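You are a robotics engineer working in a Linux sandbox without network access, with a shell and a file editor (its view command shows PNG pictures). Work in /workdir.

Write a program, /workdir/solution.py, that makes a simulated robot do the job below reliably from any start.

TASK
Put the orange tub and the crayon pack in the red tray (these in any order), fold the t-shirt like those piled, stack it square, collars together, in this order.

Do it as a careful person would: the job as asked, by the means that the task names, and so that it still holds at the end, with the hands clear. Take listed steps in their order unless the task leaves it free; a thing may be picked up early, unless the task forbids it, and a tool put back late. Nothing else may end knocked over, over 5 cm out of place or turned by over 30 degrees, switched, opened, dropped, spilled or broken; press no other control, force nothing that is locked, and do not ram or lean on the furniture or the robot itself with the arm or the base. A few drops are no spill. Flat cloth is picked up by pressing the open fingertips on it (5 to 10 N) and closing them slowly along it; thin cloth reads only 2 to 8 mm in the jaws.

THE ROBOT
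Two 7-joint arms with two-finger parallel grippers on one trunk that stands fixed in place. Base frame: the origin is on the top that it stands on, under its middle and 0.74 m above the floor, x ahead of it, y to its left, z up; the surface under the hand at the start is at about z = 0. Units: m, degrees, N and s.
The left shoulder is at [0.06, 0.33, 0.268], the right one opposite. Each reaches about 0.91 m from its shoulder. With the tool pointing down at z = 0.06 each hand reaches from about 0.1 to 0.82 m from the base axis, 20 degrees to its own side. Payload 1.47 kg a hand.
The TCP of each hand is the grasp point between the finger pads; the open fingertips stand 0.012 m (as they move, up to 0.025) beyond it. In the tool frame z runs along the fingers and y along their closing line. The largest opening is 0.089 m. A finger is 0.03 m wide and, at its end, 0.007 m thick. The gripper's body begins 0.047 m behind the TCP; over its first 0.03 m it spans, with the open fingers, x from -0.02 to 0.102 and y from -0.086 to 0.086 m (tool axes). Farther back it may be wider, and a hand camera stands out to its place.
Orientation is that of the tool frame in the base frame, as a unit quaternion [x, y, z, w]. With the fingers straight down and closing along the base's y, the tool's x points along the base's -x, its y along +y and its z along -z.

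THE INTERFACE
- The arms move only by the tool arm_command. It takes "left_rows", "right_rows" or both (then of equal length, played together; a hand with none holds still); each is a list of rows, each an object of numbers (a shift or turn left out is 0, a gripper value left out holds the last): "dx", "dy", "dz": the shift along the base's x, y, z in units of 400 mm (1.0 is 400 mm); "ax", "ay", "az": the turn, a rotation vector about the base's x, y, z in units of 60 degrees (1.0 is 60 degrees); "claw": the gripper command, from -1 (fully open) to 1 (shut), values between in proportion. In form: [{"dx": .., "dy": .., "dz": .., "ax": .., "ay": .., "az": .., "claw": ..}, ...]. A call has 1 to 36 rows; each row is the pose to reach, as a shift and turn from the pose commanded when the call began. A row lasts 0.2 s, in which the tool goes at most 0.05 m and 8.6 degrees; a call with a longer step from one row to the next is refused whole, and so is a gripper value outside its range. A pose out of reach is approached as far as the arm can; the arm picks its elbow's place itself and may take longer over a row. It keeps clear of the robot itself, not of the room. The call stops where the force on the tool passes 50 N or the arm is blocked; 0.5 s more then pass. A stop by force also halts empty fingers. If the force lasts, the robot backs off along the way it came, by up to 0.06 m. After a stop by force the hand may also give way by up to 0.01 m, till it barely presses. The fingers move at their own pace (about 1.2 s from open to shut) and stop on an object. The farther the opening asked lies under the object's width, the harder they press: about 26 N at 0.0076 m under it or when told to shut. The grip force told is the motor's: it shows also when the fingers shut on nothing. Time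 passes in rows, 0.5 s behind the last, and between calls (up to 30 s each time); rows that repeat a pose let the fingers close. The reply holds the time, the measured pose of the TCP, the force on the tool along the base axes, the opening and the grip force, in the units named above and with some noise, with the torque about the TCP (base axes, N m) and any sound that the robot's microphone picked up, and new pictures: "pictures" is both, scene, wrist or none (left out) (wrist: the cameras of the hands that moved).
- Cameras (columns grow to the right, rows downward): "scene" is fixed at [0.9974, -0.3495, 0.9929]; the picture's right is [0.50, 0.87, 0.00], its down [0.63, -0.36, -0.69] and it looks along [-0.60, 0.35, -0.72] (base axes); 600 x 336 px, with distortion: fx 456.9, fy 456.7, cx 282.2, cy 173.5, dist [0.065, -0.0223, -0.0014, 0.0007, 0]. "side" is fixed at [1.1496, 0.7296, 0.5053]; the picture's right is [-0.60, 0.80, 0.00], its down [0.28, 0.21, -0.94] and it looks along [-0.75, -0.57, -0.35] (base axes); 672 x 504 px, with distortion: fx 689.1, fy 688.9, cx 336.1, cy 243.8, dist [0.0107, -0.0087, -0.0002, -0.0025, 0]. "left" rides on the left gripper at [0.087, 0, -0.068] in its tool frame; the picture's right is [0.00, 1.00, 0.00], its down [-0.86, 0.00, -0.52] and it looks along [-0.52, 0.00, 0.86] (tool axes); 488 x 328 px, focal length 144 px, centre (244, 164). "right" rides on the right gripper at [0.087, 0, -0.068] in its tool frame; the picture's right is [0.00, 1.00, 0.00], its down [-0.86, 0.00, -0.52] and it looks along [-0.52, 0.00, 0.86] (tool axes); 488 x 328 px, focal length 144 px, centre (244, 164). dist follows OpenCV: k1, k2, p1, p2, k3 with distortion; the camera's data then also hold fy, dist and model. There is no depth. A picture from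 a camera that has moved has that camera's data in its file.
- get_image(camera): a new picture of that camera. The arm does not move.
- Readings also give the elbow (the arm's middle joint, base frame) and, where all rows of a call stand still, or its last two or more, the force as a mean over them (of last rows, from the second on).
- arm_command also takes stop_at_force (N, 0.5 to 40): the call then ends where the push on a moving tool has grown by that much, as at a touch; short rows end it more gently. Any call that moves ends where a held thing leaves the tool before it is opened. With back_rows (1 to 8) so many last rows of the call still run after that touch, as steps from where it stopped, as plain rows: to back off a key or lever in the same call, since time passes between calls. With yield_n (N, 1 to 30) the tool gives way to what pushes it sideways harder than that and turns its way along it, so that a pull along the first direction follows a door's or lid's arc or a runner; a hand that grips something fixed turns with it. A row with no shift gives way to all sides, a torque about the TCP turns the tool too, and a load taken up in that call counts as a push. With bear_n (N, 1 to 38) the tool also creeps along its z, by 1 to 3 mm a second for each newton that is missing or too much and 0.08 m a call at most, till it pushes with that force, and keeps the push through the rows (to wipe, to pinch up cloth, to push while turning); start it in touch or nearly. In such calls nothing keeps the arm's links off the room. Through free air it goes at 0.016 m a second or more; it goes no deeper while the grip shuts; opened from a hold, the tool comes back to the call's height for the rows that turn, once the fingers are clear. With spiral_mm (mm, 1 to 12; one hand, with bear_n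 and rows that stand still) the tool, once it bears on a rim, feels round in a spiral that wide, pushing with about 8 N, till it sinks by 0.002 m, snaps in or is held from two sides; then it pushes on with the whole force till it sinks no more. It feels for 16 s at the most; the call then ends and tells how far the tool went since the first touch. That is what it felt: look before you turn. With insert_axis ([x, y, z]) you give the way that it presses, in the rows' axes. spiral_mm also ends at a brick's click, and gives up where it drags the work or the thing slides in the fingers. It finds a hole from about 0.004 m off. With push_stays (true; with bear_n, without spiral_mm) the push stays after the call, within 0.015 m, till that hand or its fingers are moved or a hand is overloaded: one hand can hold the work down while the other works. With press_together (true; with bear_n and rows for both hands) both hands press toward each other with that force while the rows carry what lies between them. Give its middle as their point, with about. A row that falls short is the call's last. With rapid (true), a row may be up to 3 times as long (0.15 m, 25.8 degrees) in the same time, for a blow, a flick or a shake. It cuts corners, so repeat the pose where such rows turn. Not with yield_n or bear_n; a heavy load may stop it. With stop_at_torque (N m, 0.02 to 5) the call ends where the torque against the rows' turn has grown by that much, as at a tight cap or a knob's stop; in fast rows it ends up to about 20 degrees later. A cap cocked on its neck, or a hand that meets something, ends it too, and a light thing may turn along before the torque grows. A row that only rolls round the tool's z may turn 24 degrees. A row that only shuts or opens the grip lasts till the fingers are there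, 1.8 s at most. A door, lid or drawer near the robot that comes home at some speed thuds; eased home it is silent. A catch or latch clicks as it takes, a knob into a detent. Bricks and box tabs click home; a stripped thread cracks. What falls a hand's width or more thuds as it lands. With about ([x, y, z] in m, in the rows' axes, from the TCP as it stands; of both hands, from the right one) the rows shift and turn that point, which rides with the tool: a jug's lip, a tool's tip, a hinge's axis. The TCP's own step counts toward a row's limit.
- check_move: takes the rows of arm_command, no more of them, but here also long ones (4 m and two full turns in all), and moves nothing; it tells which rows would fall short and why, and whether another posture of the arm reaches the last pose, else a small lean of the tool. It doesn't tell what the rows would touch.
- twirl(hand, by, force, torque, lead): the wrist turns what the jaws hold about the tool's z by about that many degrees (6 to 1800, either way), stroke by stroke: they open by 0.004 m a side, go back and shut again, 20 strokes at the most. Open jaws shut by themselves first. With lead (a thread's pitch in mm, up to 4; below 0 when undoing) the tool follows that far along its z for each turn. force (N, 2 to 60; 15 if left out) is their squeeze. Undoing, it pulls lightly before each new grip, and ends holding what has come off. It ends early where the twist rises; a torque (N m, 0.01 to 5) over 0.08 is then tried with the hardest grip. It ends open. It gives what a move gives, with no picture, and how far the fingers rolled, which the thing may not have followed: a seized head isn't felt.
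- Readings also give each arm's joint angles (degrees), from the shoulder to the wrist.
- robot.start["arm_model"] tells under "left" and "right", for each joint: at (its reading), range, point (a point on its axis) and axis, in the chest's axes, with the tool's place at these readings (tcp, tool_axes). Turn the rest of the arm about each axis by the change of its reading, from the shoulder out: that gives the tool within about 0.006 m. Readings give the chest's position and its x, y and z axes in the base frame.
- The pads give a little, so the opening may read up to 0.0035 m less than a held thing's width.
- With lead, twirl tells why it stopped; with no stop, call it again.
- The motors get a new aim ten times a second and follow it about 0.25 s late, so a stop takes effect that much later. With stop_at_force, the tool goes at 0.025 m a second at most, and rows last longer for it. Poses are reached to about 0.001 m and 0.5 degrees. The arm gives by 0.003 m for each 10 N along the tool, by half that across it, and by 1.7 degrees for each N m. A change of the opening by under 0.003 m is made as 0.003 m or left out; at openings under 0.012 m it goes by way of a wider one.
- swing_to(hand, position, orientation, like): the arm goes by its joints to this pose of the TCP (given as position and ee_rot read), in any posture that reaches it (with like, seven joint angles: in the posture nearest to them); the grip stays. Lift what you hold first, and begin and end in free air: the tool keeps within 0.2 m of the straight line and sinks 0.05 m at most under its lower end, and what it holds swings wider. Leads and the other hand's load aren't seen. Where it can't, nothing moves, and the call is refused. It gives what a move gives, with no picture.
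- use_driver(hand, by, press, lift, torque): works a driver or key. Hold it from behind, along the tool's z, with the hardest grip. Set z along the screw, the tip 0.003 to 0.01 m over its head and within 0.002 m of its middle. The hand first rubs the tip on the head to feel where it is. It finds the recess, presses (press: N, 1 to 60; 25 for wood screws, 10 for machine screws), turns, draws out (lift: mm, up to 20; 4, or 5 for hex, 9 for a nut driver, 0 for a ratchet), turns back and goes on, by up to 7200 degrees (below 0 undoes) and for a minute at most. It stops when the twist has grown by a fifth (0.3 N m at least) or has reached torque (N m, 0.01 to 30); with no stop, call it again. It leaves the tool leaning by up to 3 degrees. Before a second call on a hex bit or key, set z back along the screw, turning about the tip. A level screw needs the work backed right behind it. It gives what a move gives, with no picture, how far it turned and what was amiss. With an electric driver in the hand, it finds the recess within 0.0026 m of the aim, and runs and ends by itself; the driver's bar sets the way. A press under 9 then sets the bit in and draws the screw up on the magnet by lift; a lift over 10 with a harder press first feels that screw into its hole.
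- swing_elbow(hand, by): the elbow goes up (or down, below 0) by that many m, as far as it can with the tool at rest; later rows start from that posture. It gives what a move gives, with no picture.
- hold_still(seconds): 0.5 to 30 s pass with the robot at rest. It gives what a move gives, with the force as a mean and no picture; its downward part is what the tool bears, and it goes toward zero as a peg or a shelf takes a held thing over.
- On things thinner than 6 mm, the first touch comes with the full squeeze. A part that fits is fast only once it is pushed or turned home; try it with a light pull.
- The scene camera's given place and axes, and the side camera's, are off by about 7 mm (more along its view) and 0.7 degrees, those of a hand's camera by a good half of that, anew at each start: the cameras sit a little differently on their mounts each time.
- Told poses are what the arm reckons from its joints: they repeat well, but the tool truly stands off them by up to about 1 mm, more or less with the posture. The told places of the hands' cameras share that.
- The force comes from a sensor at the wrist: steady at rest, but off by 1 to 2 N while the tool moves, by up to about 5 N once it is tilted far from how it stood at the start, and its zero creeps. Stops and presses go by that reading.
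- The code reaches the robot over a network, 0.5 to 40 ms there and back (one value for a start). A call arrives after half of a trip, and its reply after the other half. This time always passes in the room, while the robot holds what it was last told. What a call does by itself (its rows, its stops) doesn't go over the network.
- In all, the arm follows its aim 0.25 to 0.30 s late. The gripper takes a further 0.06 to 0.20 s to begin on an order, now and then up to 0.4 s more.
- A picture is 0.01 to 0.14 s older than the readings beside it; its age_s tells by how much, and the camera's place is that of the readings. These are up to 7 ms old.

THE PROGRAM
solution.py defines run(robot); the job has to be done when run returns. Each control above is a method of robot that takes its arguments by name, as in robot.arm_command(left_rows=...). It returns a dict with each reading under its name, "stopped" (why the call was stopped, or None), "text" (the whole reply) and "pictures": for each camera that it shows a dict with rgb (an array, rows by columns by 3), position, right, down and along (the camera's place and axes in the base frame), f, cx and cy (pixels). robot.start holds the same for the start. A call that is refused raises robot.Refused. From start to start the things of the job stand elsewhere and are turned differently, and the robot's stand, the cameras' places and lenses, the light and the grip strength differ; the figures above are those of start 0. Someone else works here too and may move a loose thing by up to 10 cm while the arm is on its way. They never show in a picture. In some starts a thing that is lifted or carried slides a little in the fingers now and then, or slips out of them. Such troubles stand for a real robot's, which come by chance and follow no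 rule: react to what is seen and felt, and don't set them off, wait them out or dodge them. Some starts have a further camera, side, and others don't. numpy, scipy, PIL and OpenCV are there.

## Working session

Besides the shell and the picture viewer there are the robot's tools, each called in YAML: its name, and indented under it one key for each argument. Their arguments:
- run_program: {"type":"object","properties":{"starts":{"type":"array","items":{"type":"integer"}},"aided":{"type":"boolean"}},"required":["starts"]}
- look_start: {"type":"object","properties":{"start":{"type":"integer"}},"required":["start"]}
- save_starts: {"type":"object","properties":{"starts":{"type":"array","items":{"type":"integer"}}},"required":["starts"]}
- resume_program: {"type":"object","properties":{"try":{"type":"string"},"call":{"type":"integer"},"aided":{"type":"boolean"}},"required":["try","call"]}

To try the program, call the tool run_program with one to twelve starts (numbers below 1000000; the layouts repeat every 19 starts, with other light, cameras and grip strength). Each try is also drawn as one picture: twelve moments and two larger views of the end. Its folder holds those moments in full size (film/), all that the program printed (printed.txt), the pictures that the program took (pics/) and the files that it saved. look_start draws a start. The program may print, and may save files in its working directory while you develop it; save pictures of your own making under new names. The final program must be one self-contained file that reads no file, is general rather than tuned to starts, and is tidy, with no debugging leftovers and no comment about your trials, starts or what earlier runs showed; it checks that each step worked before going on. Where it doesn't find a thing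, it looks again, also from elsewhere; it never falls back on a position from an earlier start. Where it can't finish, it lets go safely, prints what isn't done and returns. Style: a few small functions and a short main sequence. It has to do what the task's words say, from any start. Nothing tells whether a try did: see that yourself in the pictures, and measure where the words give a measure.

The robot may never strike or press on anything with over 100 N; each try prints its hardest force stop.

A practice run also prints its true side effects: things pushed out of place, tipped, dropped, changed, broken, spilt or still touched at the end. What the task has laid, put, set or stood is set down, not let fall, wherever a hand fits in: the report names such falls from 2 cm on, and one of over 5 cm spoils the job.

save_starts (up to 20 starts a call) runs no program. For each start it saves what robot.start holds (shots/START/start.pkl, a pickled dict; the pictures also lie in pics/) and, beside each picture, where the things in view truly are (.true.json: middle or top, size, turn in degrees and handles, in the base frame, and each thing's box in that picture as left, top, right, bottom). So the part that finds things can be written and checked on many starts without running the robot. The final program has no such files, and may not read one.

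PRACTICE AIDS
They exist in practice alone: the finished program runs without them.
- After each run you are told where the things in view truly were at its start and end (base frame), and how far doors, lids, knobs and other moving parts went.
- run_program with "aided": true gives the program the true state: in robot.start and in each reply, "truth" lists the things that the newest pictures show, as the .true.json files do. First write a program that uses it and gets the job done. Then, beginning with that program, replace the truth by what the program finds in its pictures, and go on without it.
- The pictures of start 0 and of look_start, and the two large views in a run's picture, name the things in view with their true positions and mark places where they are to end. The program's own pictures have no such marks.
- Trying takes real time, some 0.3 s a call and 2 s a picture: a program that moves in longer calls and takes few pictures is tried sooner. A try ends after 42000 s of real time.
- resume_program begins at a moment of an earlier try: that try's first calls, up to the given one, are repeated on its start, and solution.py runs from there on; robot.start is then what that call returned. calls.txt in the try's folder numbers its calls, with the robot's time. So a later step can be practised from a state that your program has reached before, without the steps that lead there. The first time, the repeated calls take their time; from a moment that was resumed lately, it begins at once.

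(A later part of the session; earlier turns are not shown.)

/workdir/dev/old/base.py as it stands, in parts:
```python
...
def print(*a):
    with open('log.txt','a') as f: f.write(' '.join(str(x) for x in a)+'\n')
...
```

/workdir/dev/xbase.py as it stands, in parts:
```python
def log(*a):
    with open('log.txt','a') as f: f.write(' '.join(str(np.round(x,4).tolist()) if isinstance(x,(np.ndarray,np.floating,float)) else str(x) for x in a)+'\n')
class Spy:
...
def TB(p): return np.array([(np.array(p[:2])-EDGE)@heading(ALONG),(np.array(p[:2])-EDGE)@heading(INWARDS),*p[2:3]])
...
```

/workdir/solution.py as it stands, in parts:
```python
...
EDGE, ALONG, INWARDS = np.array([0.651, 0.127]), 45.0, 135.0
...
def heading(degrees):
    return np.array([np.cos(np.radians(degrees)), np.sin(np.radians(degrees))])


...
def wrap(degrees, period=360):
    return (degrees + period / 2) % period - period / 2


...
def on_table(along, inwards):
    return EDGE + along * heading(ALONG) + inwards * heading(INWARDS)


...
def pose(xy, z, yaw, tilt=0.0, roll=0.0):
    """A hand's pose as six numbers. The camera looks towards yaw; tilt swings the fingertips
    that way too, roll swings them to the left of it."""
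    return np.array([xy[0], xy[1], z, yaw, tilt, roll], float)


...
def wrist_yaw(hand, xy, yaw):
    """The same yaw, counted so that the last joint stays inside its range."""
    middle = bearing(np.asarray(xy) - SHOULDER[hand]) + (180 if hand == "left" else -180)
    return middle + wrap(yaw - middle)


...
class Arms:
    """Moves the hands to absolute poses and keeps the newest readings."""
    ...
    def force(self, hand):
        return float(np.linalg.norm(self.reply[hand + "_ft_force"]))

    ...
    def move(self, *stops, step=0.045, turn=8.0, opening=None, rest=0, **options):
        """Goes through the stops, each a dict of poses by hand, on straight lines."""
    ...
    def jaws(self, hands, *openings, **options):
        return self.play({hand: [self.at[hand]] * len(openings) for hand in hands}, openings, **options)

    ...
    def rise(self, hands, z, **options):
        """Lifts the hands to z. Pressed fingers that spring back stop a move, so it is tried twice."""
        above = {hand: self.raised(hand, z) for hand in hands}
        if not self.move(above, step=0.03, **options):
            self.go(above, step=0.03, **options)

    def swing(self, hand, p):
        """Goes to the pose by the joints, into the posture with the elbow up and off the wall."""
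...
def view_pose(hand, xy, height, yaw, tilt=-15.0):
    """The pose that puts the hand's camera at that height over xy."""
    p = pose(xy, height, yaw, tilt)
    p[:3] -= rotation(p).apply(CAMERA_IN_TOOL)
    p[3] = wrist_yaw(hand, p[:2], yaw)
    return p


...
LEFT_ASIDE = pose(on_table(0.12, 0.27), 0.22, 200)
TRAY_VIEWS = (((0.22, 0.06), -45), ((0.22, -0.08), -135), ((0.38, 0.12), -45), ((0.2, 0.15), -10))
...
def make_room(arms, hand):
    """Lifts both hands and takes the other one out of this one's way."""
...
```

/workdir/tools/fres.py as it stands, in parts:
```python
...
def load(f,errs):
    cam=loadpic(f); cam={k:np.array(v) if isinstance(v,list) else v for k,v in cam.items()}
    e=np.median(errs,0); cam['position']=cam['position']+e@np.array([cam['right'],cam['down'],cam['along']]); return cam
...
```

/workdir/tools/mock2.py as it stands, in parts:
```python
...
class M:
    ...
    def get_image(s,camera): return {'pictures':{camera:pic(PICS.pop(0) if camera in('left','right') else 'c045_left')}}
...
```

View /workdir/out/a.png

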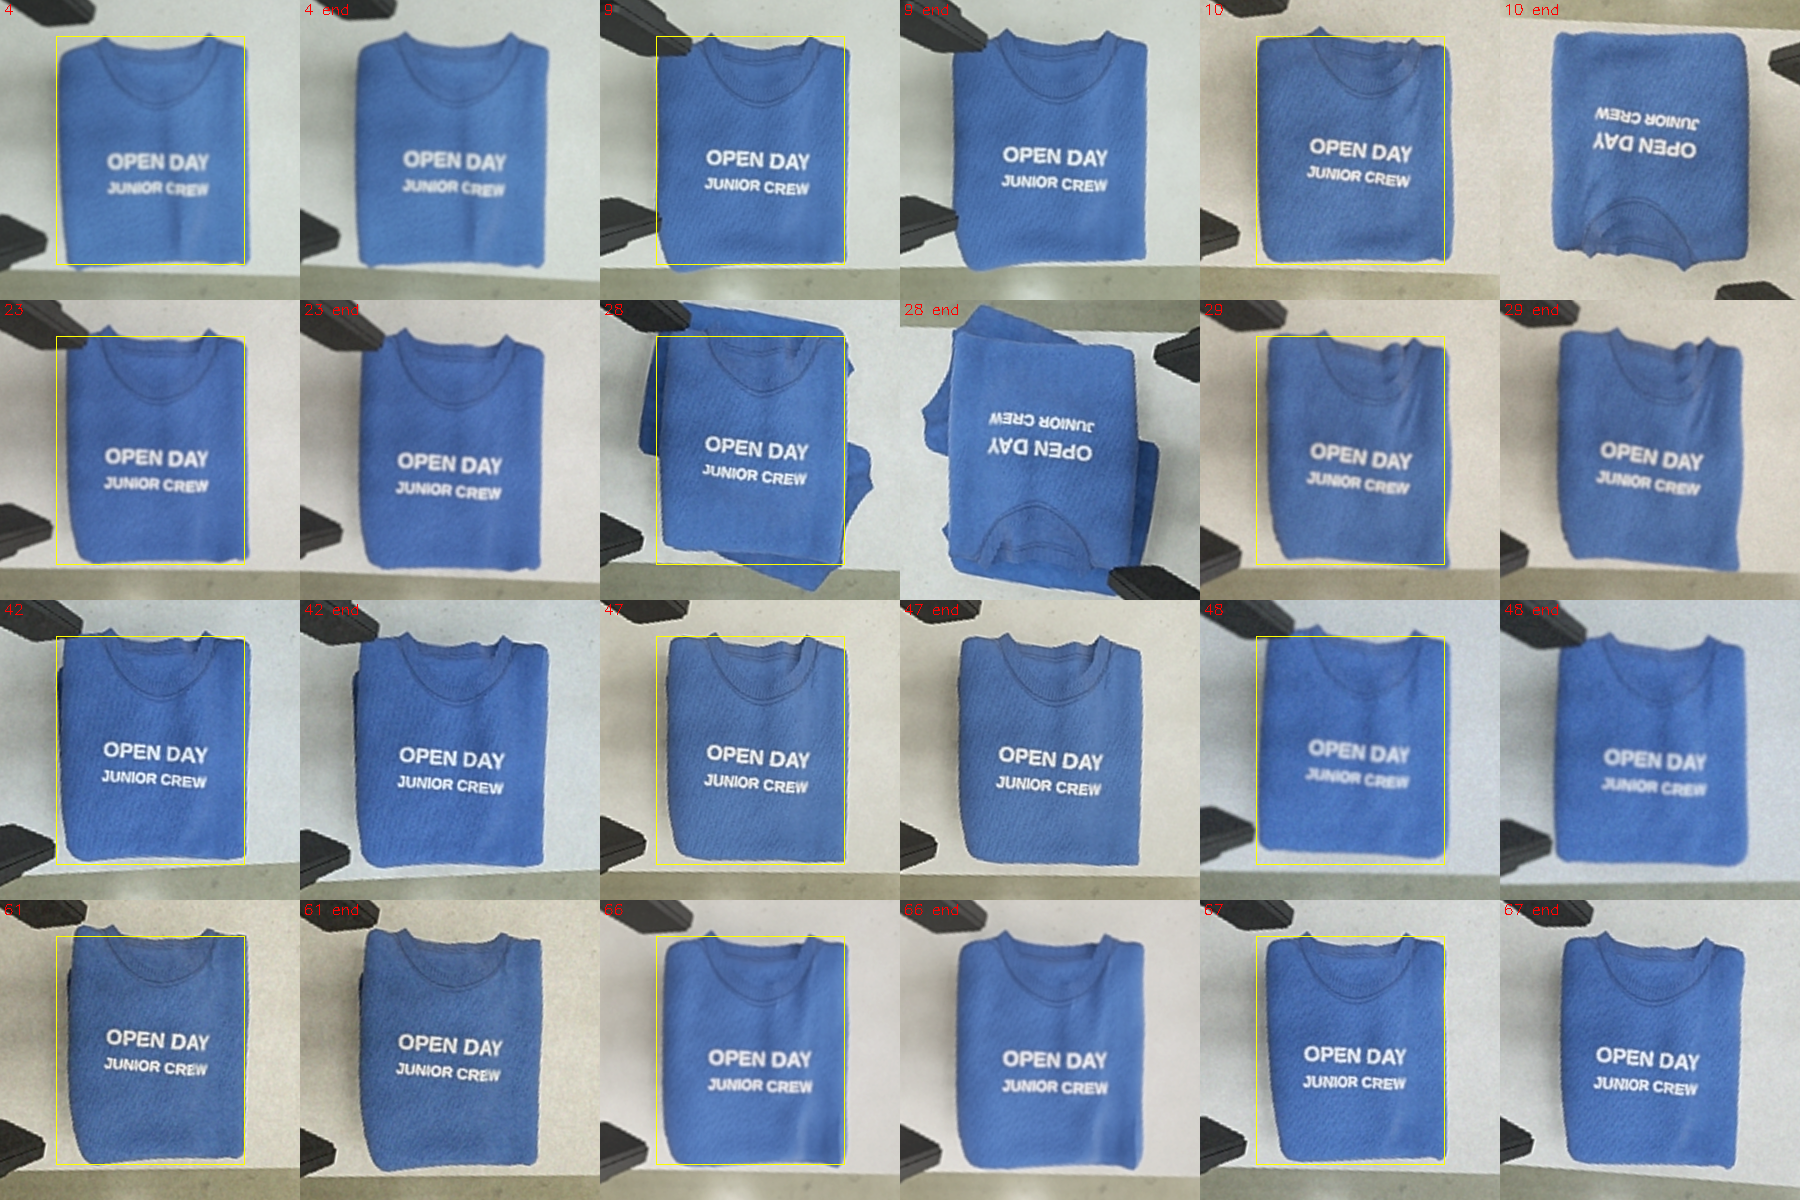

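```bash
cd /workdir && for s in 42 61 47; do echo == $s; grep -n "" runs/029_start$s/log.txt | cut -c1-220 | awk '/op0\.0(79|80|81)/' | head -20; grep TRUTH runs/029_start$s/log.txt; done; ls runs/029_start28 runs/029_start28/film; cat runs/029_start28/printed.txt | head
```

```text
== 42
68:[66] t=96.5 L [0.377, 0.202, 0.057] F[-1.3, -0.2, 6.7] op0.0809  
69:[67] t=101.1 L [-0.0, 0.152, 0.057] F[2.2, 2.1, 6.6] op0.0812  
TRUTH laid {'name': 'blue t-shirt', 'centre': [0.555, 0.242, 0.053], 'corners': [[0.554, 0.116, 0.069], [0.686, 0.225, 0.067], [0.557, 0.379, 0.06], [0.412, 0.264, 0.053]], 'top_z': 0.078, 'own_corners': [[0.489, 0.308, 0.043], [0.522, 0.324, 0.043], [0.502, 0.231, 0.051], [0.57, 0.295, 0.043]], 'lies_open': 0.29, 'neck': [0.485, 0.33, 0.045]} {'name': 'folded blue t-shirt', 'centre': [0.546, 0.235, 0.031], 'size': [0.189, 0.229, 0.021], 'yaw': 42.0, 'tilt': 0, 'foot_top_z': [0.021, 0.042]}
== 61
82:[80] t=117.6 L [0.375, 0.199, 0.056] F[-1.6, -1.0, 6.8] op0.0808  
83:[81] t=122.2 L [-0.0, 0.152, 0.056] F[2.9, 1.4, 7.1] op0.0808  
84:[82] t=123.2 L [-0.004, 0.154, 0.104] F[0.3, 0.1, 0.3] op0.0796 stopped in row 3 (left hand): the held thing left the tool; the commanded pose is now the measured o 
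85:[83] t=124.0 L [-0.004, 0.153, 0.121] F[0.3, -0.2, 0.2] op0.0796  
86:[84] t=124.9 L [-0.004, 0.153, 0.14] F[0.5, 0.0, 0.3] op0.0796 R [-0.536, 0.003, 0.25] F[0.1, 0.2, 0.2] op0.0888  
88:[86] t=127.4 L [-0.074, 0.169, 0.208] F[0.8, -0.7, -0.2] op0.0796  
TRUTH laid {'name': 'blue t-shirt', 'centre': [0.551, 0.241, 0.055], 'corners': [[0.574, 0.12, 0.075], [0.682, 0.225, 0.064], [0.533, 0.383, 0.059], [0.406, 0.272, 0.052]], 'top_z': 0.088, 'own_corners': [[0.503, 0.296, 0.045], [0.509, 0.306, 0.047], [0.488, 0.229, 0.058], [0.569, 0.302, 0.043]], 'lies_open': 0.28, 'neck': [0.471, 0.329, 0.034]} {'name': 'folded blue t-shirt', 'centre': [0.548, 0.236, 0.031], 'size': [0.189, 0.229, 0.021], 'yaw': 44.0, 'tilt': 0, 'foot_top_z': [0.021, 0.042]}
== 47
66:[64] t=97.1 L [0.377, 0.298, 0.085] F[0.0, 0.7, -0.1] op0.0799  
67:[65] t=98.9 L [0.376, 0.298, 0.062] F[0.0, 0.7, 0.2] op0.0799 stopped in row 4 (left hand): the force on the tool changed by as much as was asked; the commanded p 
68:[66] t=99.9 L [0.377, 0.298, 0.056] F[-2.8, 0.0, 7.5] op0.0808  
69:[67] t=101.4 L [0.334, 0.281, 0.058] F[-0.7, 0.5, 2.8] op0.0804 stopped in row 3 (left hand): the held thing left the tool; the commanded pose is now the measured o 
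70:[68] t=102.5 L [0.333, 0.281, 0.12] F[-0.1, 0.8, 0.0] op0.0799  
71:[69] t=103.3 L [0.334, 0.281, 0.14] F[0.1, 0.7, -0.1] op0.0799 R [-0.536, 0.003, 0.25] F[-0.3, -0.1, -0.4] op0.0888  
73:[71] t=105.3 L [0.263, 0.296, 0.208] F[0.1, 0.9, -0.4] op0.0799  
76:[74] t=107.6 L [0.335, 0.281, 0.085] F[-0.1, 0.9, 0.0] op0.0799  
77:[75] t=109.5 L [0.334, 0.282, 0.062] F[-0.1, 0.6, -0.3] op0.0799 stopped in row 4 (left hand): the force on the tool changed by as much as was asked; the commanded p 
78:[76] t=110.4 L [0.336, 0.282, 0.056] F[-2.9, -0.4, 8.0] op0.0812  
79:[77] t=114.8 L [-0.001, 0.15, 0.056] F[1.4, 4.2, 8.9] op0.0808  
80:[78] t=115.8 L [-0.005, 0.152, 0.11] F[0.0, 0.8, -0.4] op0.0799 stopped in row 3 (left hand): the held thing left the tool; the commanded pose is now the measured o 
81:[79] t=116.6 L [-0.005, 0.151, 0.121] F[0.0, 1.0, -0.1] op0.0799  
82:[80] t=117.3 L [-0.005, 0.151, 0.14] F[0.0, 0.8, -0.2] op0.0799 R [-0.536, 0.003, 0.25] F[0.0, -0.2, -0.3] op0.0888  
84:[82] t=119.4 L [-0.075, 0.166, 0.208] F[0.1, 1.0, -0.4] op0.0799  
TRUTH laid {'name': 'blue t-shirt', 'centre': [0.553, 0.24, 0.053], 'corners': [[0.411, 0.256, 0.055], [0.562, 0.119, 0.059], [0.686, 0.226, 0.055], [0.541, 0.373, 0.06]], 'top_z': 0.077, 'own_corners': [[0.479, 0.308, 0.043], [0.498, 0.316, 0.044], [0.504, 0.213, 0.055], [0.564, 0.304, 0.043]], 'lies_open': 0.27, 'neck': [0.479, 0.323, 0.046]} {'name': 'folded blue t-shirt', 'centre': [0.549, 0.24, 0.031], 'size': [0.189, 0.229, 0.021], 'yaw': 46.0, 'tilt': 0, 'foot_top_z': [0.021, 0.042]}
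runs/029_start28:
calls.txt
film
film.png
log.txt
pics
printed.txt
solution.py

runs/029_start28/film:
00_0s.png
01_19s.png
02_31s.png
03_50s.png
04_63s.png
05_84s.png
06_96s.png
07_118s.png
08_133s.png
09_158s.png
10_178s.png
11_192s.png
```

```bash
cd /workdir && ls shots | head -30; python3 - <<'E'
import json,glob
f=sorted(glob.glob('shots/*/pics/*scene.true.json'))[0]
print(f); print(json.dumps(json.load(open(f)))[:3500])
E
```

```text
0
1
10
11
12
13
14
15
16
17
18
2
3
4
5
6
7
8
9
shots/0/pics/000_scene.true.json
{"time_s": 0.0, "things": [{"name": "orange tub", "centre": [0.47, 0.014, 0.021], "size": [0.044, 0.044, 0.042], "yaw": 41.0, "tilt": 0, "foot_top_z": [0.0, 0.042], "box": [290, 240, 307, 263]}, {"name": "odds tray", "top": [0.156, 0.085, 0.004], "size": [0.164, 0.104], "yaw": 135.0}, {"name": "crayon pack", "centre": [0.232, -0.11, 0.011], "size": [0.07, 0.04, 0.022], "yaw": -89.0, "tilt": 0, "foot_top_z": [0.0, 0.022], "box": [198, 197, 228, 222]}, {"name": "blue t-shirt", "centre": [0.452, 0.326, 0.002], "corners": [[0.192, 0.229, 0.003], [0.498, 0.045, 0.002], [0.733, 0.28, 0.002], [0.549, 0.586, 0.003]], "top_z": 0.008, "own_corners": [[0.498, 0.045, 0.002], [0.733, 0.28, 0.002], [0.549, 0.586, 0.003], [0.192, 0.229, 0.003]], "lies_open": 1.0, "neck": [0.308, 0.47, 0.002], "box": [314, 147, 488, 292]}, {"name": "red tray", "centre": [0.156, 0.085, 0.015], "size": [0.17, 0.11, 0.03], "yaw": 135.0, "tilt": 0, "foot_top_z": [0.0, 0.03], "box": [236, 140, 276, 190]}]}
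```

```bash
cd /workdir && ls runs/029_start28/pics | tr '\n' ' '; python3 - <<'E'
import glob,cv2,numpy as np
L=sorted(glob.glob('runs/029_start28/pics/*left.png'))
ims=[cv2.putText(cv2.imread(f),f[-12:-4],(5,20),0,0.6,(0,0,255),2) for f in L[2:]]
while len(ims)%4: ims.append(ims[0]*0)
cv2.imwrite('out/c.png',np.vstack([np.hstack(ims[i:i+4]) for i in range(0,len(ims),4)]))
E
```

```text
000_left.json 000_left.png 000_right.json 000_right.png 000_scene.json 000_scene.png 000_side.json 000_side.png 005_right.json 005_right.png 008_right.json 008_right.png 011_right.json 011_right.png 022_right.json 022_right.png 026_right.json 026_right.png 029_right.json 029_right.png 040_right.json 040_right.png 046_left.json 046_left.png 050_right.json 050_right.png 067_right.json 067_right.png 073_left.json 073_left.png 079_left.json 079_left.png 090_left.json 090_left.png 094_left.json 094_left.png 097_left.json 097_left.png 100_left.json 100_left.png 104_left.json 104_left.png 107_left.json 107_left.png 120_left.json 120_left.png 125_right.json 125_right.png 129_right.json 129_right.png 148_left.json 148_left.png 149_scene.json 149_scene.png 150_side.json 150_side.png 
```

View /workdir/out/c.png

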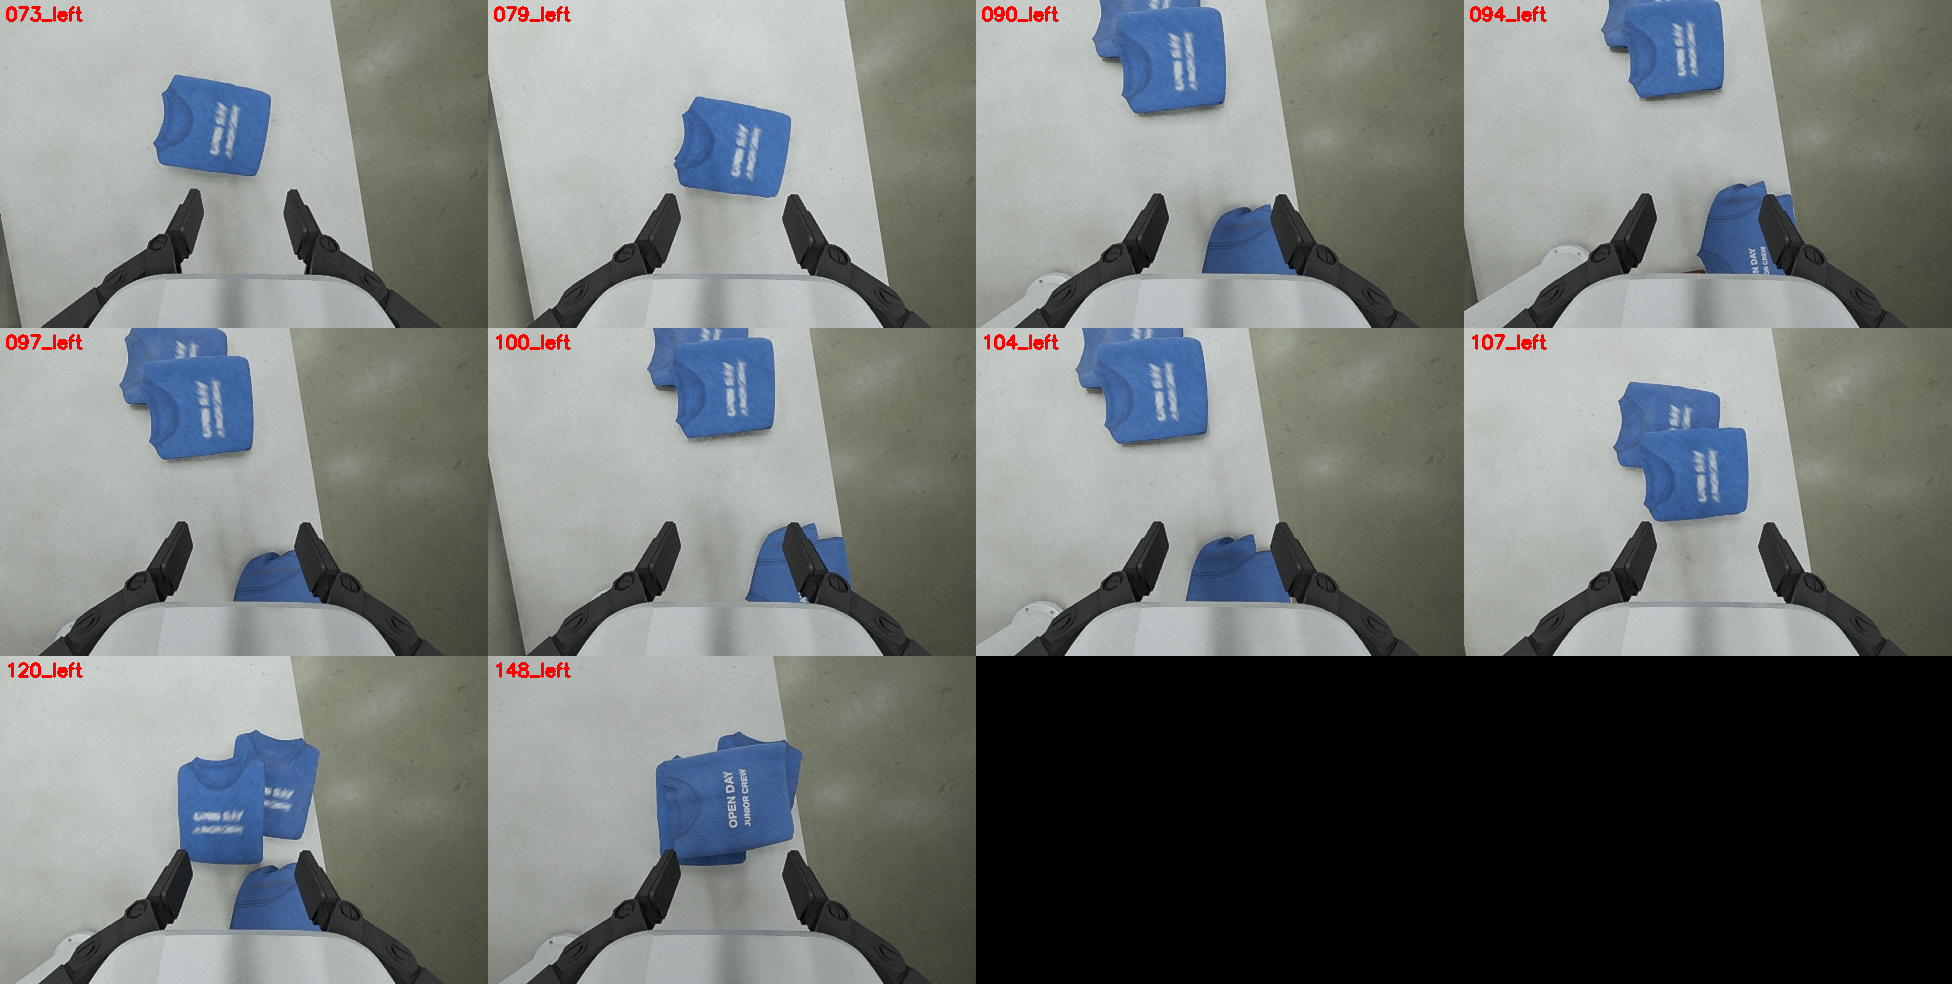

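```bash
cd /workdir && cat > dev/x5.py <<'E'
def shear(arms,tag):
    o=arms.robot.get_image(camera='left'); T=[t for t in o['truth'] if t['name'].startswith('folded')]
    log('SHEAR',tag,[(np.round(TB(t['centre']),3).tolist(),t['yaw']) for t in T])
def run(robot):
    import time
    arms=Arms(Spy(robot)); p0=arms.at['left'].copy(); t0=time.time()
    def at(z): p=p0.copy(); p[2]=z; return {'left':p}
    for i,(step,dig) in enumerate([(0.045,0.011)]*6+[(0.002,0.011)]*3+[(0.002,0.02)]*5):
        arms.move(at(0.03), step=0.01, stop_at_force=2)
        touch=arms.at['left'][2]
        ok=arms.move(at(touch-dig), step=step, rest=1)
        log('PRESS',i,step,dig,ok,arms.force('left'),round(time.time()-t0),arms.reply['text'][:700].replace('\n',' | ') if not ok or i==1 else '')
        arms.rise(['left'],0.075)
    shear(arms,'end')
E
cat dev/p[0-6]_*.py dev/xbase.py dev/x5.py > solution.py
```

```text
(no output)
```

resume_program:
  try: "029_start28"
  call: 64
  aided: true

```text
start 28: the program ran to its end; ended at 176 s after 52 calls; force stops 0; side effects: none; picture: runs/030_start28/film.png
truly, at the start (base frame, m): orange tub middle [0.425, -0.014, 0.021], turned 84.0 degrees; odds tray top [0.156, 0.085, 0.004], turned 135.0 degrees; crayon pack middle [0.122, -0.103, 0.011], turned 119.0 degrees; blue t-shirt middle [0.455, 0.283, 0.002], its own corners (two of the hem, then the upper outer ends) [[0.504, 0.002, 0.002], [0.737, 0.24, 0.002], [0.55, 0.543, 0.003], [0.197, 0.183, 0.003]], the middle of its top edge [0.31, 0.425, 0.002], 100% lying open; red tray middle [0.156, 0.085, 0.015], turned 135.0 degrees; folded blue t-shirt middle [0.71, 0.609, 0.031], turned 25.0 degrees
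truly, at the end (base frame, m): orange tub middle [0.122, 0.115, 0.025], turned 84.0 degrees; odds tray top [0.156, 0.086, 0.004], turned 135.0 degrees; crayon pack middle [0.178, 0.06, 0.015], turned 135.0 degrees; blue t-shirt middle [0.329, -0.035, 0.006], its own corners (two of the hem, then the upper outer ends) [[0.151, -0.089, 0.002], [0.385, 0.14, 0.002], [0.462, 0.111, 0.001], [0.184, -0.149, 0.001]], the middle of its top edge [0.245, 0.052, 0.008], 55% lying open; folded blue t-shirt middle [0.701, 0.604, 0.031], turned 22.0 degrees; folded blue t-shirt middle [0.701, 0.611, 0.01], turned 19.0 degrees; red tray middle [0.156, 0.086, 0.015], turned 135.0 degrees
```

```bash
cd /workdir; cut -c1-900 runs/030_start28/log.txt | head -70
```

```text
[1] t=106.1 L [0.376, 0.299, 0.062] F[-0.6, -0.2, 0.5] op0.0801 stopped in row 4 (left hand): the force on the tool changed by as much as was asked; the commanded p 
[2] t=107.1 L [0.378, 0.299, 0.056] F[-1.6, -0.9, 7.0] op0.0809  
PRESS 0 0.045 0.011 True 7.2367 11 
[3] t=107.9 L [0.376, 0.3, 0.075] F[0.0, -0.5, 0.2] op0.0801 stopped in row 1 (left hand): the held thing left the tool; the commanded pose is now the measured o 
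[4] t=108.7 L [0.377, 0.299, 0.074] F[-0.2, -0.5, 0.1] op0.0801  
[5] t=110.2 L [0.377, 0.299, 0.062] F[-0.7, 0.0, 0.5] op0.0801 stopped in row 3 (left hand): the force on the tool changed by as much as was asked; the commanded p 
[6] t=111.2 L [0.378, 0.298, 0.056] F[-2.6, -0.8, 6.9] op0.0809  
PRESS 1 0.045 0.011 True 7.4169 41 clock: 111.2 | left_position: [0.7076, 0.6047, 0.0563] | left_ee_rot: [0.967, 0.167, 0.189, -0.036] | left_ft_force: [-2.6, -0.8, 6.9] | left_torque: [-0.01, 0.02, -0.01] | left_opening: 0.0809 | left_grasp_force: 3.1 | left_joint angles: [-48.3, 49.7, 31.0, 88.1, -41.2, 29.5, 21.2] | left_elbow: [0.248, 0.5007, 0.4229] | right_position: [0.2701, -0.2505, 0.2499] | right_ee_rot: [0.765, 0.644, -0.001, -0.001] | right_ft_force: [0.1, 0.0, 0.2] | right_torque: [0.01, 0.01, 0.0] | right_opening: 0.0889 | right_grasp_force: 0.2 | right_joint angles: [23.2, -52.7, -1.9, 153.9, -1.4, 79.0, -57.8] | right_elbow: [-0.1241, -0.4109, 0.4869] | left joints allow a turn about the tool's z of: [210.0, -210.0] | chest position: [0.0, -0.000
[7] t=112.0 L [0.376, 0.299, 0.074] F[-0.8, -0.9, 0.3] op0.0801 stopped in row 1 (left hand): the held thing left the tool; the commanded pose is now the measured o 
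[8] t=112.8 L [0.377, 0.298, 0.075] F[-0.4, -0.5, 0.2] op0.0801  
[9] t=114.3 L [0.377, 0.298, 0.062] F[0.7, -0.8, 0.6] op0.0801 stopped in row 3 (left hand): the force on the tool changed by as much as was asked; the commanded p 
[10] t=115.3 L [0.378, 0.298, 0.057] F[-0.8, -0.2, 6.1] op0.0809  
PRESS 2 0.045 0.011 True 6.1555 71 
[11] t=116.1 L [0.376, 0.3, 0.073] F[-0.1, -0.4, -0.3] op0.0801  
[12] t=117.6 L [0.377, 0.299, 0.062] F[-0.7, -0.1, 0.8] op0.0801 stopped in row 3 (left hand): the force on the tool changed by as much as was asked; the commanded p 
[13] t=118.6 L [0.378, 0.298, 0.056] F[-2.0, -1.0, 6.9] op0.0809  
PRESS 3 0.045 0.011 True 7.2533 97 
[14] t=119.5 L [0.378, 0.3, 0.075] F[-0.3, -0.6, 0.3] op0.0801  
[15] t=121.0 L [0.377, 0.299, 0.062] F[-0.6, -0.2, 0.5] op0.0801 stopped in row 3 (left hand): the force on the tool changed by as much as was asked; the commanded p 
[16] t=122.0 L [0.378, 0.298, 0.056] F[-2.5, -1.0, 6.5] op0.0811  
PRESS 4 0.045 0.011 True 7.0356 131 
[17] t=122.8 L [0.376, 0.299, 0.074] F[-0.3, 0.1, -0.1] op0.0801 stopped in row 1 (left hand): the held thing left the tool; the commanded pose is now the measured o 
[18] t=123.6 L [0.377, 0.298, 0.075] F[-0.3, -0.7, 0.3] op0.0801  
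[19] t=125.1 L [0.377, 0.299, 0.062] F[-0.2, -0.7, 0.3] op0.0801 stopped in row 3 (left hand): the force on the tool changed by as much as was asked; the commanded p 
[20] t=126.1 L [0.378, 0.297, 0.056] F[-1.8, -0.4, 5.9] op0.0809  
PRESS 5 0.045 0.011 True 6.1814 159 
[21] t=127.7 L [0.377, 0.299, 0.076] F[0.1, -0.4, 0.4] op0.0801  
[22] t=129.2 L [0.377, 0.298, 0.062] F[-0.6, -0.2, 0.2] op0.0801 stopped in row 3 (left hand): the force on the tool changed by as much as was asked; the commanded p 
[23] t=131.2 L [0.377, 0.298, 0.056] F[-1.4, -0.7, 7.1] op0.0809  
PRESS 6 0.002 0.011 True 7.2705 199 
[24] t=132.0 L [0.376, 0.3, 0.074] F[0.2, -0.2, -0.2] op0.0801  
[25] t=133.6 L [0.377, 0.298, 0.061] F[-0.3, -0.4, 0.2] op0.0801 stopped in row 3 (left hand): the force on the tool changed by as much as was asked; the commanded p 
[26] t=135.6 L [0.377, 0.298, 0.056] F[-1.7, -1.1, 7.3] op0.0811  
PRESS 7 0.002 0.011 True 7.5756 239 
[27] t=136.5 L [0.376, 0.3, 0.075] F[-0.1, -0.3, 0.3] op0.0801 stopped in row 1 (left hand): the held thing left the tool; the commanded pose is now the measured o 
[28] t=138.1 L [0.377, 0.3, 0.074] F[-0.4, -0.5, 0.3] op0.0801  
[29] t=139.6 L [0.377, 0.298, 0.062] F[-0.2, -0.5, 0.4] op0.0801 stopped in row 3 (left hand): the force on the tool changed by as much as was asked; the commanded p 
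[30] t=141.6 L [0.378, 0.299, 0.056] F[-1.8, -0.7, 6.9] op0.0809  
PRESS 8 0.002 0.011 True 7.1652 283 
[31] t=143.2 L [0.377, 0.299, 0.076] F[-0.5, -0.3, 0.1] op0.0801  
[32] t=144.8 L [0.378, 0.299, 0.062] F[-0.5, -0.7, 0.3] op0.0801 stopped in row 3 (left hand): the force on the tool changed by as much as was asked; the commanded p 
[33] t=147.8 L [0.378, 0.297, 0.054] F[-6.7, -3.4, 16.8] op0.0819  
PRESS 9 0.002 0.02 True 18.4035 322 
[34] t=148.6 L [0.376, 0.299, 0.062] F[-0.3, -0.3, 0.2] op0.0788 stopped in row 1 (left hand): the held thing left the tool; the commanded pose is now the measured o 
[35] t=150.2 L [0.377, 0.297, 0.074] F[-0.1, -0.5, 0.2] op0.0788  
[36] t=151.7 L [0.377, 0.298, 0.062] F[-0.4, -0.5, 0.3] op0.0788 stopped in row 3 (left hand): the force on the tool changed by as much as was asked; the commanded p 
[37] t=154.7 L [0.378, 0.297, 0.054] F[-5.6, -2.7, 15.0] op0.0816  
PRESS 10 0.002 0.02 True 16.2373 372 
[38] t=155.6 L [0.377, 0.299, 0.062] F[-0.4, 0.0, 0.1] op0.0788 stopped in row 1 (left hand): the held thing left the tool; the commanded pose is now the measured o 
[39] t=157.2 L [0.379, 0.297, 0.075] F[-0.6, -0.4, 0.4] op0.0788  
[40] t=158.7 L [0.378, 0.298, 0.062] F[-0.6, -0.1, 0.6] op0.0788 stopped in row 3 (left hand): the force on the tool changed by as much as was asked; the commanded p 
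[41] t=161.7 L [0.379, 0.297, 0.054] F[-6.0, -3.2, 15.9] op0.0819  
PRESS 11 0.002 0.02 True 17.2931 413 
[42] t=162.5 L [0.377, 0.298, 0.063] F[-0.2, -0.5, 0.0] op0.0788 stopped in row 1 (left hand): the held thing left the tool; the commanded pose is now the measured o 
[43] t=163.3 L [0.378, 0.297, 0.075] F[-0.6, -0.3, 0.1] op0.0788  
[44] t=164.8 L [0.378, 0.297, 0.062] F[-0.2, -0.5, 0.7] op0.0788 stopped in row 3 (left hand): the force on the tool changed by as much as was asked; the commanded p 
[45] t=167.8 L [0.379, 0.298, 0.055] F[-2.6, -1.9, 14.1] op0.0811  
PRESS 12 0.002 0.02 True 14.4631 462 
[46] t=168.8 L [0.377, 0.3, 0.062] F[-0.3, -0.3, 0.1] op0.0788 stopped in row 1 (left hand): the held thing left the tool; the commanded pose is now the measured o 
[47] t=169.6 L [0.379, 0.298, 0.075] F[-0.4, -0.3, 0.3] op0.0788  
[48] t=171.0 L [0.378, 0.299, 0.062] F[-0.1, -0.2, 0.4] op0.0788 stopped in row 3 (left hand): the force on the tool changed by as much as was asked; the commanded p 
[49] t=174.0 L [0.379, 0.297, 0.055] F[-5.4, -2.2, 15.2] op0.0816  
PRESS 13 0.002 0.02 True 16.28 499 
[50] t=175.0 L [0.377, 0.298, 0.062] F[-0.1, -0.5, 0.0] op0.0788 stopped in row 1 (left hand): the held thing left the tool; the commanded pose is now the measured o 
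[51] t=175.8 L [0.379, 0.297, 0.075] F[-0.3, 0.0, 0.5] op0.0788  
[52] get_image left
SHEAR end [([0.373, 0.302, 0.031], 22.0), ([0.378, 0.307, 0.01], 19.0)]
```

```bash
cd /workdir && cat > dev/x6.py <<'E'
def state(arms):
    o=arms.robot.get_image(camera='left'); T=sorted([t for t in o['truth'] if t['name'].startswith('folded')],key=lambda t:-t['centre'][2])
    return T
def rel(T):
    if len(T)<2: return None
    return [*np.round(1e3*(TB(T[0]['centre'])-TB(T[1]['centre']))[:2]).tolist(), T[0]['yaw']-T[1]['yaw']]
def run(robot):
    arms=Arms(Spy(robot))
    arms.swing("left", LEFT_ASIDE); arms.swing("right", view_pose("right", TRAY_VIEWS[0][0], 0.36, TRAY_VIEWS[0][1]))
    make_room(arms,'left'); arms.swing('left',view_pose('left',on_table(0.31,0.23),0.31,215,-30))
    T=state(arms); log('T',T)
    for k,(mode,amount) in enumerate([('dig',0.016)]+[m for m in [('dig',0.011),('dig',0.018),('dig',0.026),('bear',14),('bear',4)] for _ in range(4)]):
        mid=np.array(T[0]['centre'][:2]); axis=T[0]['yaw']+90
        def over(xy, ax, z):
            yaw = wrist_yaw("left", mid, 200) + wrap(ax - axis)
            return {"left": pose(xy + 0.005 * heading(yaw), z, yaw, -22)}
        to=on_table(0.42 if k%2==0 else 0.31,0.17)
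        arms.move(over(mid,axis,0.12),over(mid,axis,0.085),opening=0.08)
        arms.move(over(mid,axis,0.03),step=0.01,stop_at_force=2); touch=arms.at['left'][2]
        if mode=='dig':
            a=arms.move(over(mid,axis,touch-amount),step=0.003,rest=1); f0=arms.force('left')
            b=arms.move(over(to,INWARDS,touch-amount),step=0.02)
        else:
            a=arms.jaws(['left'],*[0.08]*6,bear_n=amount); f0=arms.force('left')
            b=arms.move(over(to,INWARDS,arms.at['left'][2]),step=0.02,bear_n=amount)
        f1=arms.reply['left_ft_force']; why=arms.reply['stopped']
        try: arms.rise(['left'],0.1)
        except Trouble: pass
        arms.move({'left':view_pose('left',to-0.03*heading(30),0.25,215,-30)})
        r0=rel(T); T=state(arms)
        log('SLIDE',k,mode,amount,a,b,round(f0,1),f1,'rel',r0,rel(T),'off',np.round(1e3*(TB(T[0]['centre'])-TB(to))[:2] if 0 else 1e3*(TB(T[0]['centre'])[:2]-TB(to))),T[0]['yaw'],(why or '')[:60])
    for k in range(40):
        mid=np.array(T[0]['centre'][:2]); axis=T[0]['yaw']+90
        arms.move(over(mid,axis,0.075),opening=0.08)
        arms.move(over(mid,axis,0.03),step=0.01,stop_at_force=2); touch=arms.at['left'][2]
        step,dig=[(0.045,0.011),(0.003,0.018)][k%2]
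        ok=arms.move(over(mid,axis,touch-dig),step=step,rest=1)
        log('PRESS',step,dig,ok,round(arms.force('left'),1),'' if ok else arms.reply['text'][:1500].replace('\n',' | '))
        try: arms.rise(['left'],0.075)
        except Trouble: pass
E
cat dev/p[0-6]_*.py dev/xbase.py dev/x6.py > solution.py; python3 -m py_compile solution.py
```

```text
(no output)
```

run_program:
  starts: [42,61,28,4,54,47]
  aided: true

```text
start 42: the program ran to its end; ended at 431 s after 351 calls; force stops 1, the hardest at 50 N; side effects: none; picture: runs/031_start42/film.png
truly, at the start (base frame, m): orange tub middle [0.258, -0.052, 0.021], turned 13.0 degrees; odds tray top [0.156, 0.085, 0.004], turned 135.0 degrees; crayon pack middle [0.137, -0.093, 0.011], turned 145.0 degrees; blue t-shirt middle [0.42, 0.321, 0.002], its own corners (two of the hem, then the upper outer ends) [[0.474, 0.041, 0.002], [0.702, 0.283, 0.002], [0.51, 0.583, 0.003], [0.163, 0.216, 0.003]], the middle of its top edge [0.272, 0.46, 0.002], 100% lying open; folded blue t-shirt middle [0.779, 0.535, 0.031], turned 60.0 degrees
truly, at the end (base frame, m): orange tub middle [0.258, -0.052, 0.021], turned 13.0 degrees; odds tray top [0.156, 0.085, 0.004], turned 135.0 degrees; crayon pack middle [0.137, -0.093, 0.011], turned 145.0 degrees; blue t-shirt middle [0.42, 0.321, 0.002], its own corners (two of the hem, then the upper outer ends) [[0.474, 0.041, 0.002], [0.702, 0.283, 0.002], [0.51, 0.583, 0.003], [0.163, 0.216, 0.003]], the middle of its top edge [0.272, 0.46, 0.002], 100% lying open; folded blue t-shirt middle [0.753, 0.499, 0.031], turned 43.0 degrees; folded blue t-shirt middle [0.749, 0.513, 0.01], turned 40.0 degrees; red tray middle [0.156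, 0.085, 0.015], turned 135.0 degrees

start 61: the program ran to its end; ended at 455 s after 347 calls; force stops 6, the hardest at 50 N; side effects: none; picture: runs/031_start61/film.png
truly, at the start (base frame, m): orange tub middle [0.258, -0.052, 0.021], turned 13.0 degrees; odds tray top [0.156, 0.085, 0.004], turned 135.0 degrees; crayon pack middle [0.137, -0.093, 0.011], turned 145.0 degrees; blue t-shirt middle [0.42, 0.321, 0.002], its own corners (two of the hem, then the upper outer ends) [[0.474, 0.041, 0.002], [0.702, 0.283, 0.002], [0.51, 0.583, 0.003], [0.163, 0.216, 0.003]], the middle of its top edge [0.272, 0.46, 0.002], 100% lying open; folded blue t-shirt middle [0.779, 0.535, 0.031], turned 60.0 degrees; red tray middle [0.156, 0.085, 0.015], turned 135.0 degrees; folded blue t-shirt middle [0.769, 0.544, 0.01], turned 57.0 degrees
truly, at the end (base frame, m): orange tub middle [0.258, -0.052, 0.021], turned 13.0 degrees; odds tray top [0.156, 0.085, 0.004], turned 135.0 degrees; crayon pack middle [0.137, -0.093, 0.011], turned 145.0 degrees; blue t-shirt middle [0.42, 0.321, 0.002], its own corners (two of the hem, then the upper outer ends) [[0.474, 0.041, 0.002], [0.702, 0.283, 0.002], [0.51, 0.583, 0.003], [0.163, 0.216, 0.003]], the middle of its top edge [0.272, 0.46, 0.002], 100% lying open; folded blue t-shirt middle [0.78, 0.514, 0.031], turned 47.0 degrees; red tray middle [0.156, 0.085, 0.015], turned 135.0 degrees

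start 28: the program ran to its end; ended at 453 s after 339 calls; force stops 3, the hardest at 50 N; side effects: crew pile was pushed out of place; picture: runs/031_start28/film.png
truly, at the start (base frame, m): orange tub middle [0.425, -0.014, 0.021], turned 84.0 degrees; odds tray top [0.156, 0.085, 0.004], turned 135.0 degrees; crayon pack middle [0.122, -0.103, 0.011], turned 119.0 degrees; blue t-shirt middle [0.455, 0.283, 0.002], its own corners (two of the hem, then the upper outer ends) [[0.504, 0.002, 0.002], [0.737, 0.24, 0.002], [0.55, 0.543, 0.003], [0.197, 0.183, 0.003]], the middle of its top edge [0.31, 0.425, 0.002], 100% lying open; red tray middle [0.156, 0.085, 0.015], turned 135.0 degrees; folded blue t-shirt middle [0.71, 0.609, 0.031], turned 25.0 degrees
truly, at the end (base frame, m): orange tub middle [0.425, -0.014, 0.021], turned 84.0 degrees; odds tray top [0.156, 0.085, 0.004], turned 135.0 degrees; crayon pack middle [0.122, -0.103, 0.011], turned 119.0 degrees; blue t-shirt middle [0.455, 0.283, 0.002], its own corners (two of the hem, then the upper outer ends) [[0.504, 0.002, 0.002], [0.737, 0.24, 0.002], [0.55, 0.543, 0.003], [0.197, 0.183, 0.003]], the middle of its top edge [0.31, 0.425, 0.002], 100% lying open; folded blue t-shirt middle [0.757, 0.489, 0.031], turned 46.0 degrees; folded blue t-shirt middle [0.75, 0.501, 0.01], turned 43.0 degrees; red tray middle [0.156, 0.085, 0.015], turned 135.0 degrees

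start 4: the program ran to its end; ended at 445 s after 347 calls; force stops 1, the hardest at 50 N; side effects: none; picture: runs/031_start4/film.png
truly, at the start (base frame, m): orange tub middle [0.258, -0.052, 0.021], turned 13.0 degrees; odds tray top [0.156, 0.085, 0.004], turned 135.0 degrees; crayon pack middle [0.137, -0.093, 0.011], turned 145.0 degrees; blue t-shirt middle [0.42, 0.321, 0.002], its own corners (two of the hem, then the upper outer ends) [[0.474, 0.041, 0.002], [0.702, 0.283, 0.002], [0.51, 0.583, 0.003], [0.163, 0.216, 0.003]], the middle of its top edge [0.272, 0.46, 0.002], 100% lying open; red tray middle [0.156, 0.085, 0.015], turned 135.0 degrees
truly, at the end (base frame, m): orange tub middle [0.258, -0.052, 0.021], turned 13.0 degrees; odds tray top [0.156, 0.085, 0.004], turned 135.0 degrees; crayon pack middle [0.137, -0.093, 0.011], turned 145.0 degrees; blue t-shirt middle [0.42, 0.321, 0.002], its own corners (two of the hem, then the upper outer ends) [[0.474, 0.041, 0.002], [0.702, 0.283, 0.002], [0.51, 0.583, 0.003], [0.163, 0.216, 0.003]], the middle of its top edge [0.272, 0.46, 0.002], 100% lying open; folded blue t-shirt middle [0.766, 0.507, 0.031], turned 47.0 degrees; folded blue t-shirt middle [0.756, 0.518, 0.01], turned 44.0 degrees; red tray middle [0.156, 0.085, 0.015], turned 135.0 degrees

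start 54: the program ran to its end; ended at 440 s after 346 calls; force stops 0; side effects: crew pile was pushed out of place; picture: runs/031_start54/film.png
truly, at the start (base frame, m): orange tub middle [0.386, 0.076, 0.021], turned 36.0 degrees; odds tray top [0.156, 0.085, 0.004], turned 135.0 degrees; crayon pack middle [0.228, -0.122, 0.011], turned -128.0 degrees; blue t-shirt middle [0.452, 0.326, 0.002], its own corners (two of the hem, then the upper outer ends) [[0.498, 0.045, 0.002], [0.733, 0.28, 0.002], [0.549, 0.586, 0.003], [0.192, 0.229, 0.003]], the middle of its top edge [0.308, 0.47, 0.002], 100% lying open; red tray middle [0.156, 0.085, 0.015], turned 135.0 degrees; folded blue t-shirt middle [0.749, 0.577, 0.031], turned 37.0 degrees; folded blue t-shirt middle [0.753, 0.594, 0.01], turned 34.0 degrees
truly, at the end (base frame, m): orange tub middle [0.386, 0.076, 0.021], turned 36.0 degrees; odds tray top [0.156, 0.085, 0.004], turned 135.0 degrees; crayon pack middle [0.228, -0.122, 0.011], turned -128.0 degrees; blue t-shirt middle [0.452, 0.326, 0.002], its own corners (two of the hem, then the upper outer ends) [[0.498, 0.045, 0.002], [0.733, 0.28, 0.002], [0.549, 0.586, 0.003], [0.192, 0.229, 0.003]], the middle of its top edge [0.308, 0.47, 0.002], 100% lying open; folded blue t-shirt middle [0.758, 0.504, 0.031], turned 51.0 degrees; folded blue t-shirt middle [0.746, 0.514, 0.01], turned 48.0 degrees; red tray middle [0.156, 0.085, 0.015], turned 135.0 degrees

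start 47: the program ran to its end; ended at 450 s after 350 calls; force stops 1, the hardest at 50 N; side effects: crew pile was pushed out of place; picture: runs/031_start47/film.png
truly, at the start (base frame, m): orange tub middle [0.425, -0.014, 0.021], turned 84.0 degrees; odds tray top [0.156, 0.085, 0.004], turned 135.0 degrees; crayon pack middle [0.122, -0.103, 0.011], turned 119.0 degrees; blue t-shirt middle [0.455, 0.283, 0.002], its own corners (two of the hem, then the upper outer ends) [[0.504, 0.002, 0.002], [0.737, 0.24, 0.002], [0.55, 0.543, 0.003], [0.197, 0.183, 0.003]], the middle of its top edge [0.31, 0.425, 0.002], 100% lying open; red tray middle [0.156, 0.085, 0.015], turned 135.0 degrees
truly, at the end (base frame, m): orange tub middle [0.425, -0.014, 0.021], turned 84.0 degrees; odds tray top [0.156, 0.085, 0.004], turned 135.0 degrees; crayon pack middle [0.122, -0.103, 0.011], turned 119.0 degrees; blue t-shirt middle [0.455, 0.283, 0.002], its own corners (two of the hem, then the upper outer ends) [[0.504, 0.002, 0.002], [0.737, 0.24, 0.002], [0.55, 0.543, 0.003], [0.197, 0.183, 0.003]], the middle of its top edge [0.31, 0.425, 0.002], 100% lying open; folded blue t-shirt middle [0.78, 0.522, 0.031], turned 56.0 degrees; folded blue t-shirt middle [0.764, 0.528, 0.01], turned 54.0 degrees; red tray middle [0.156, 0.085, 0.015], turned 135.0 degrees
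```

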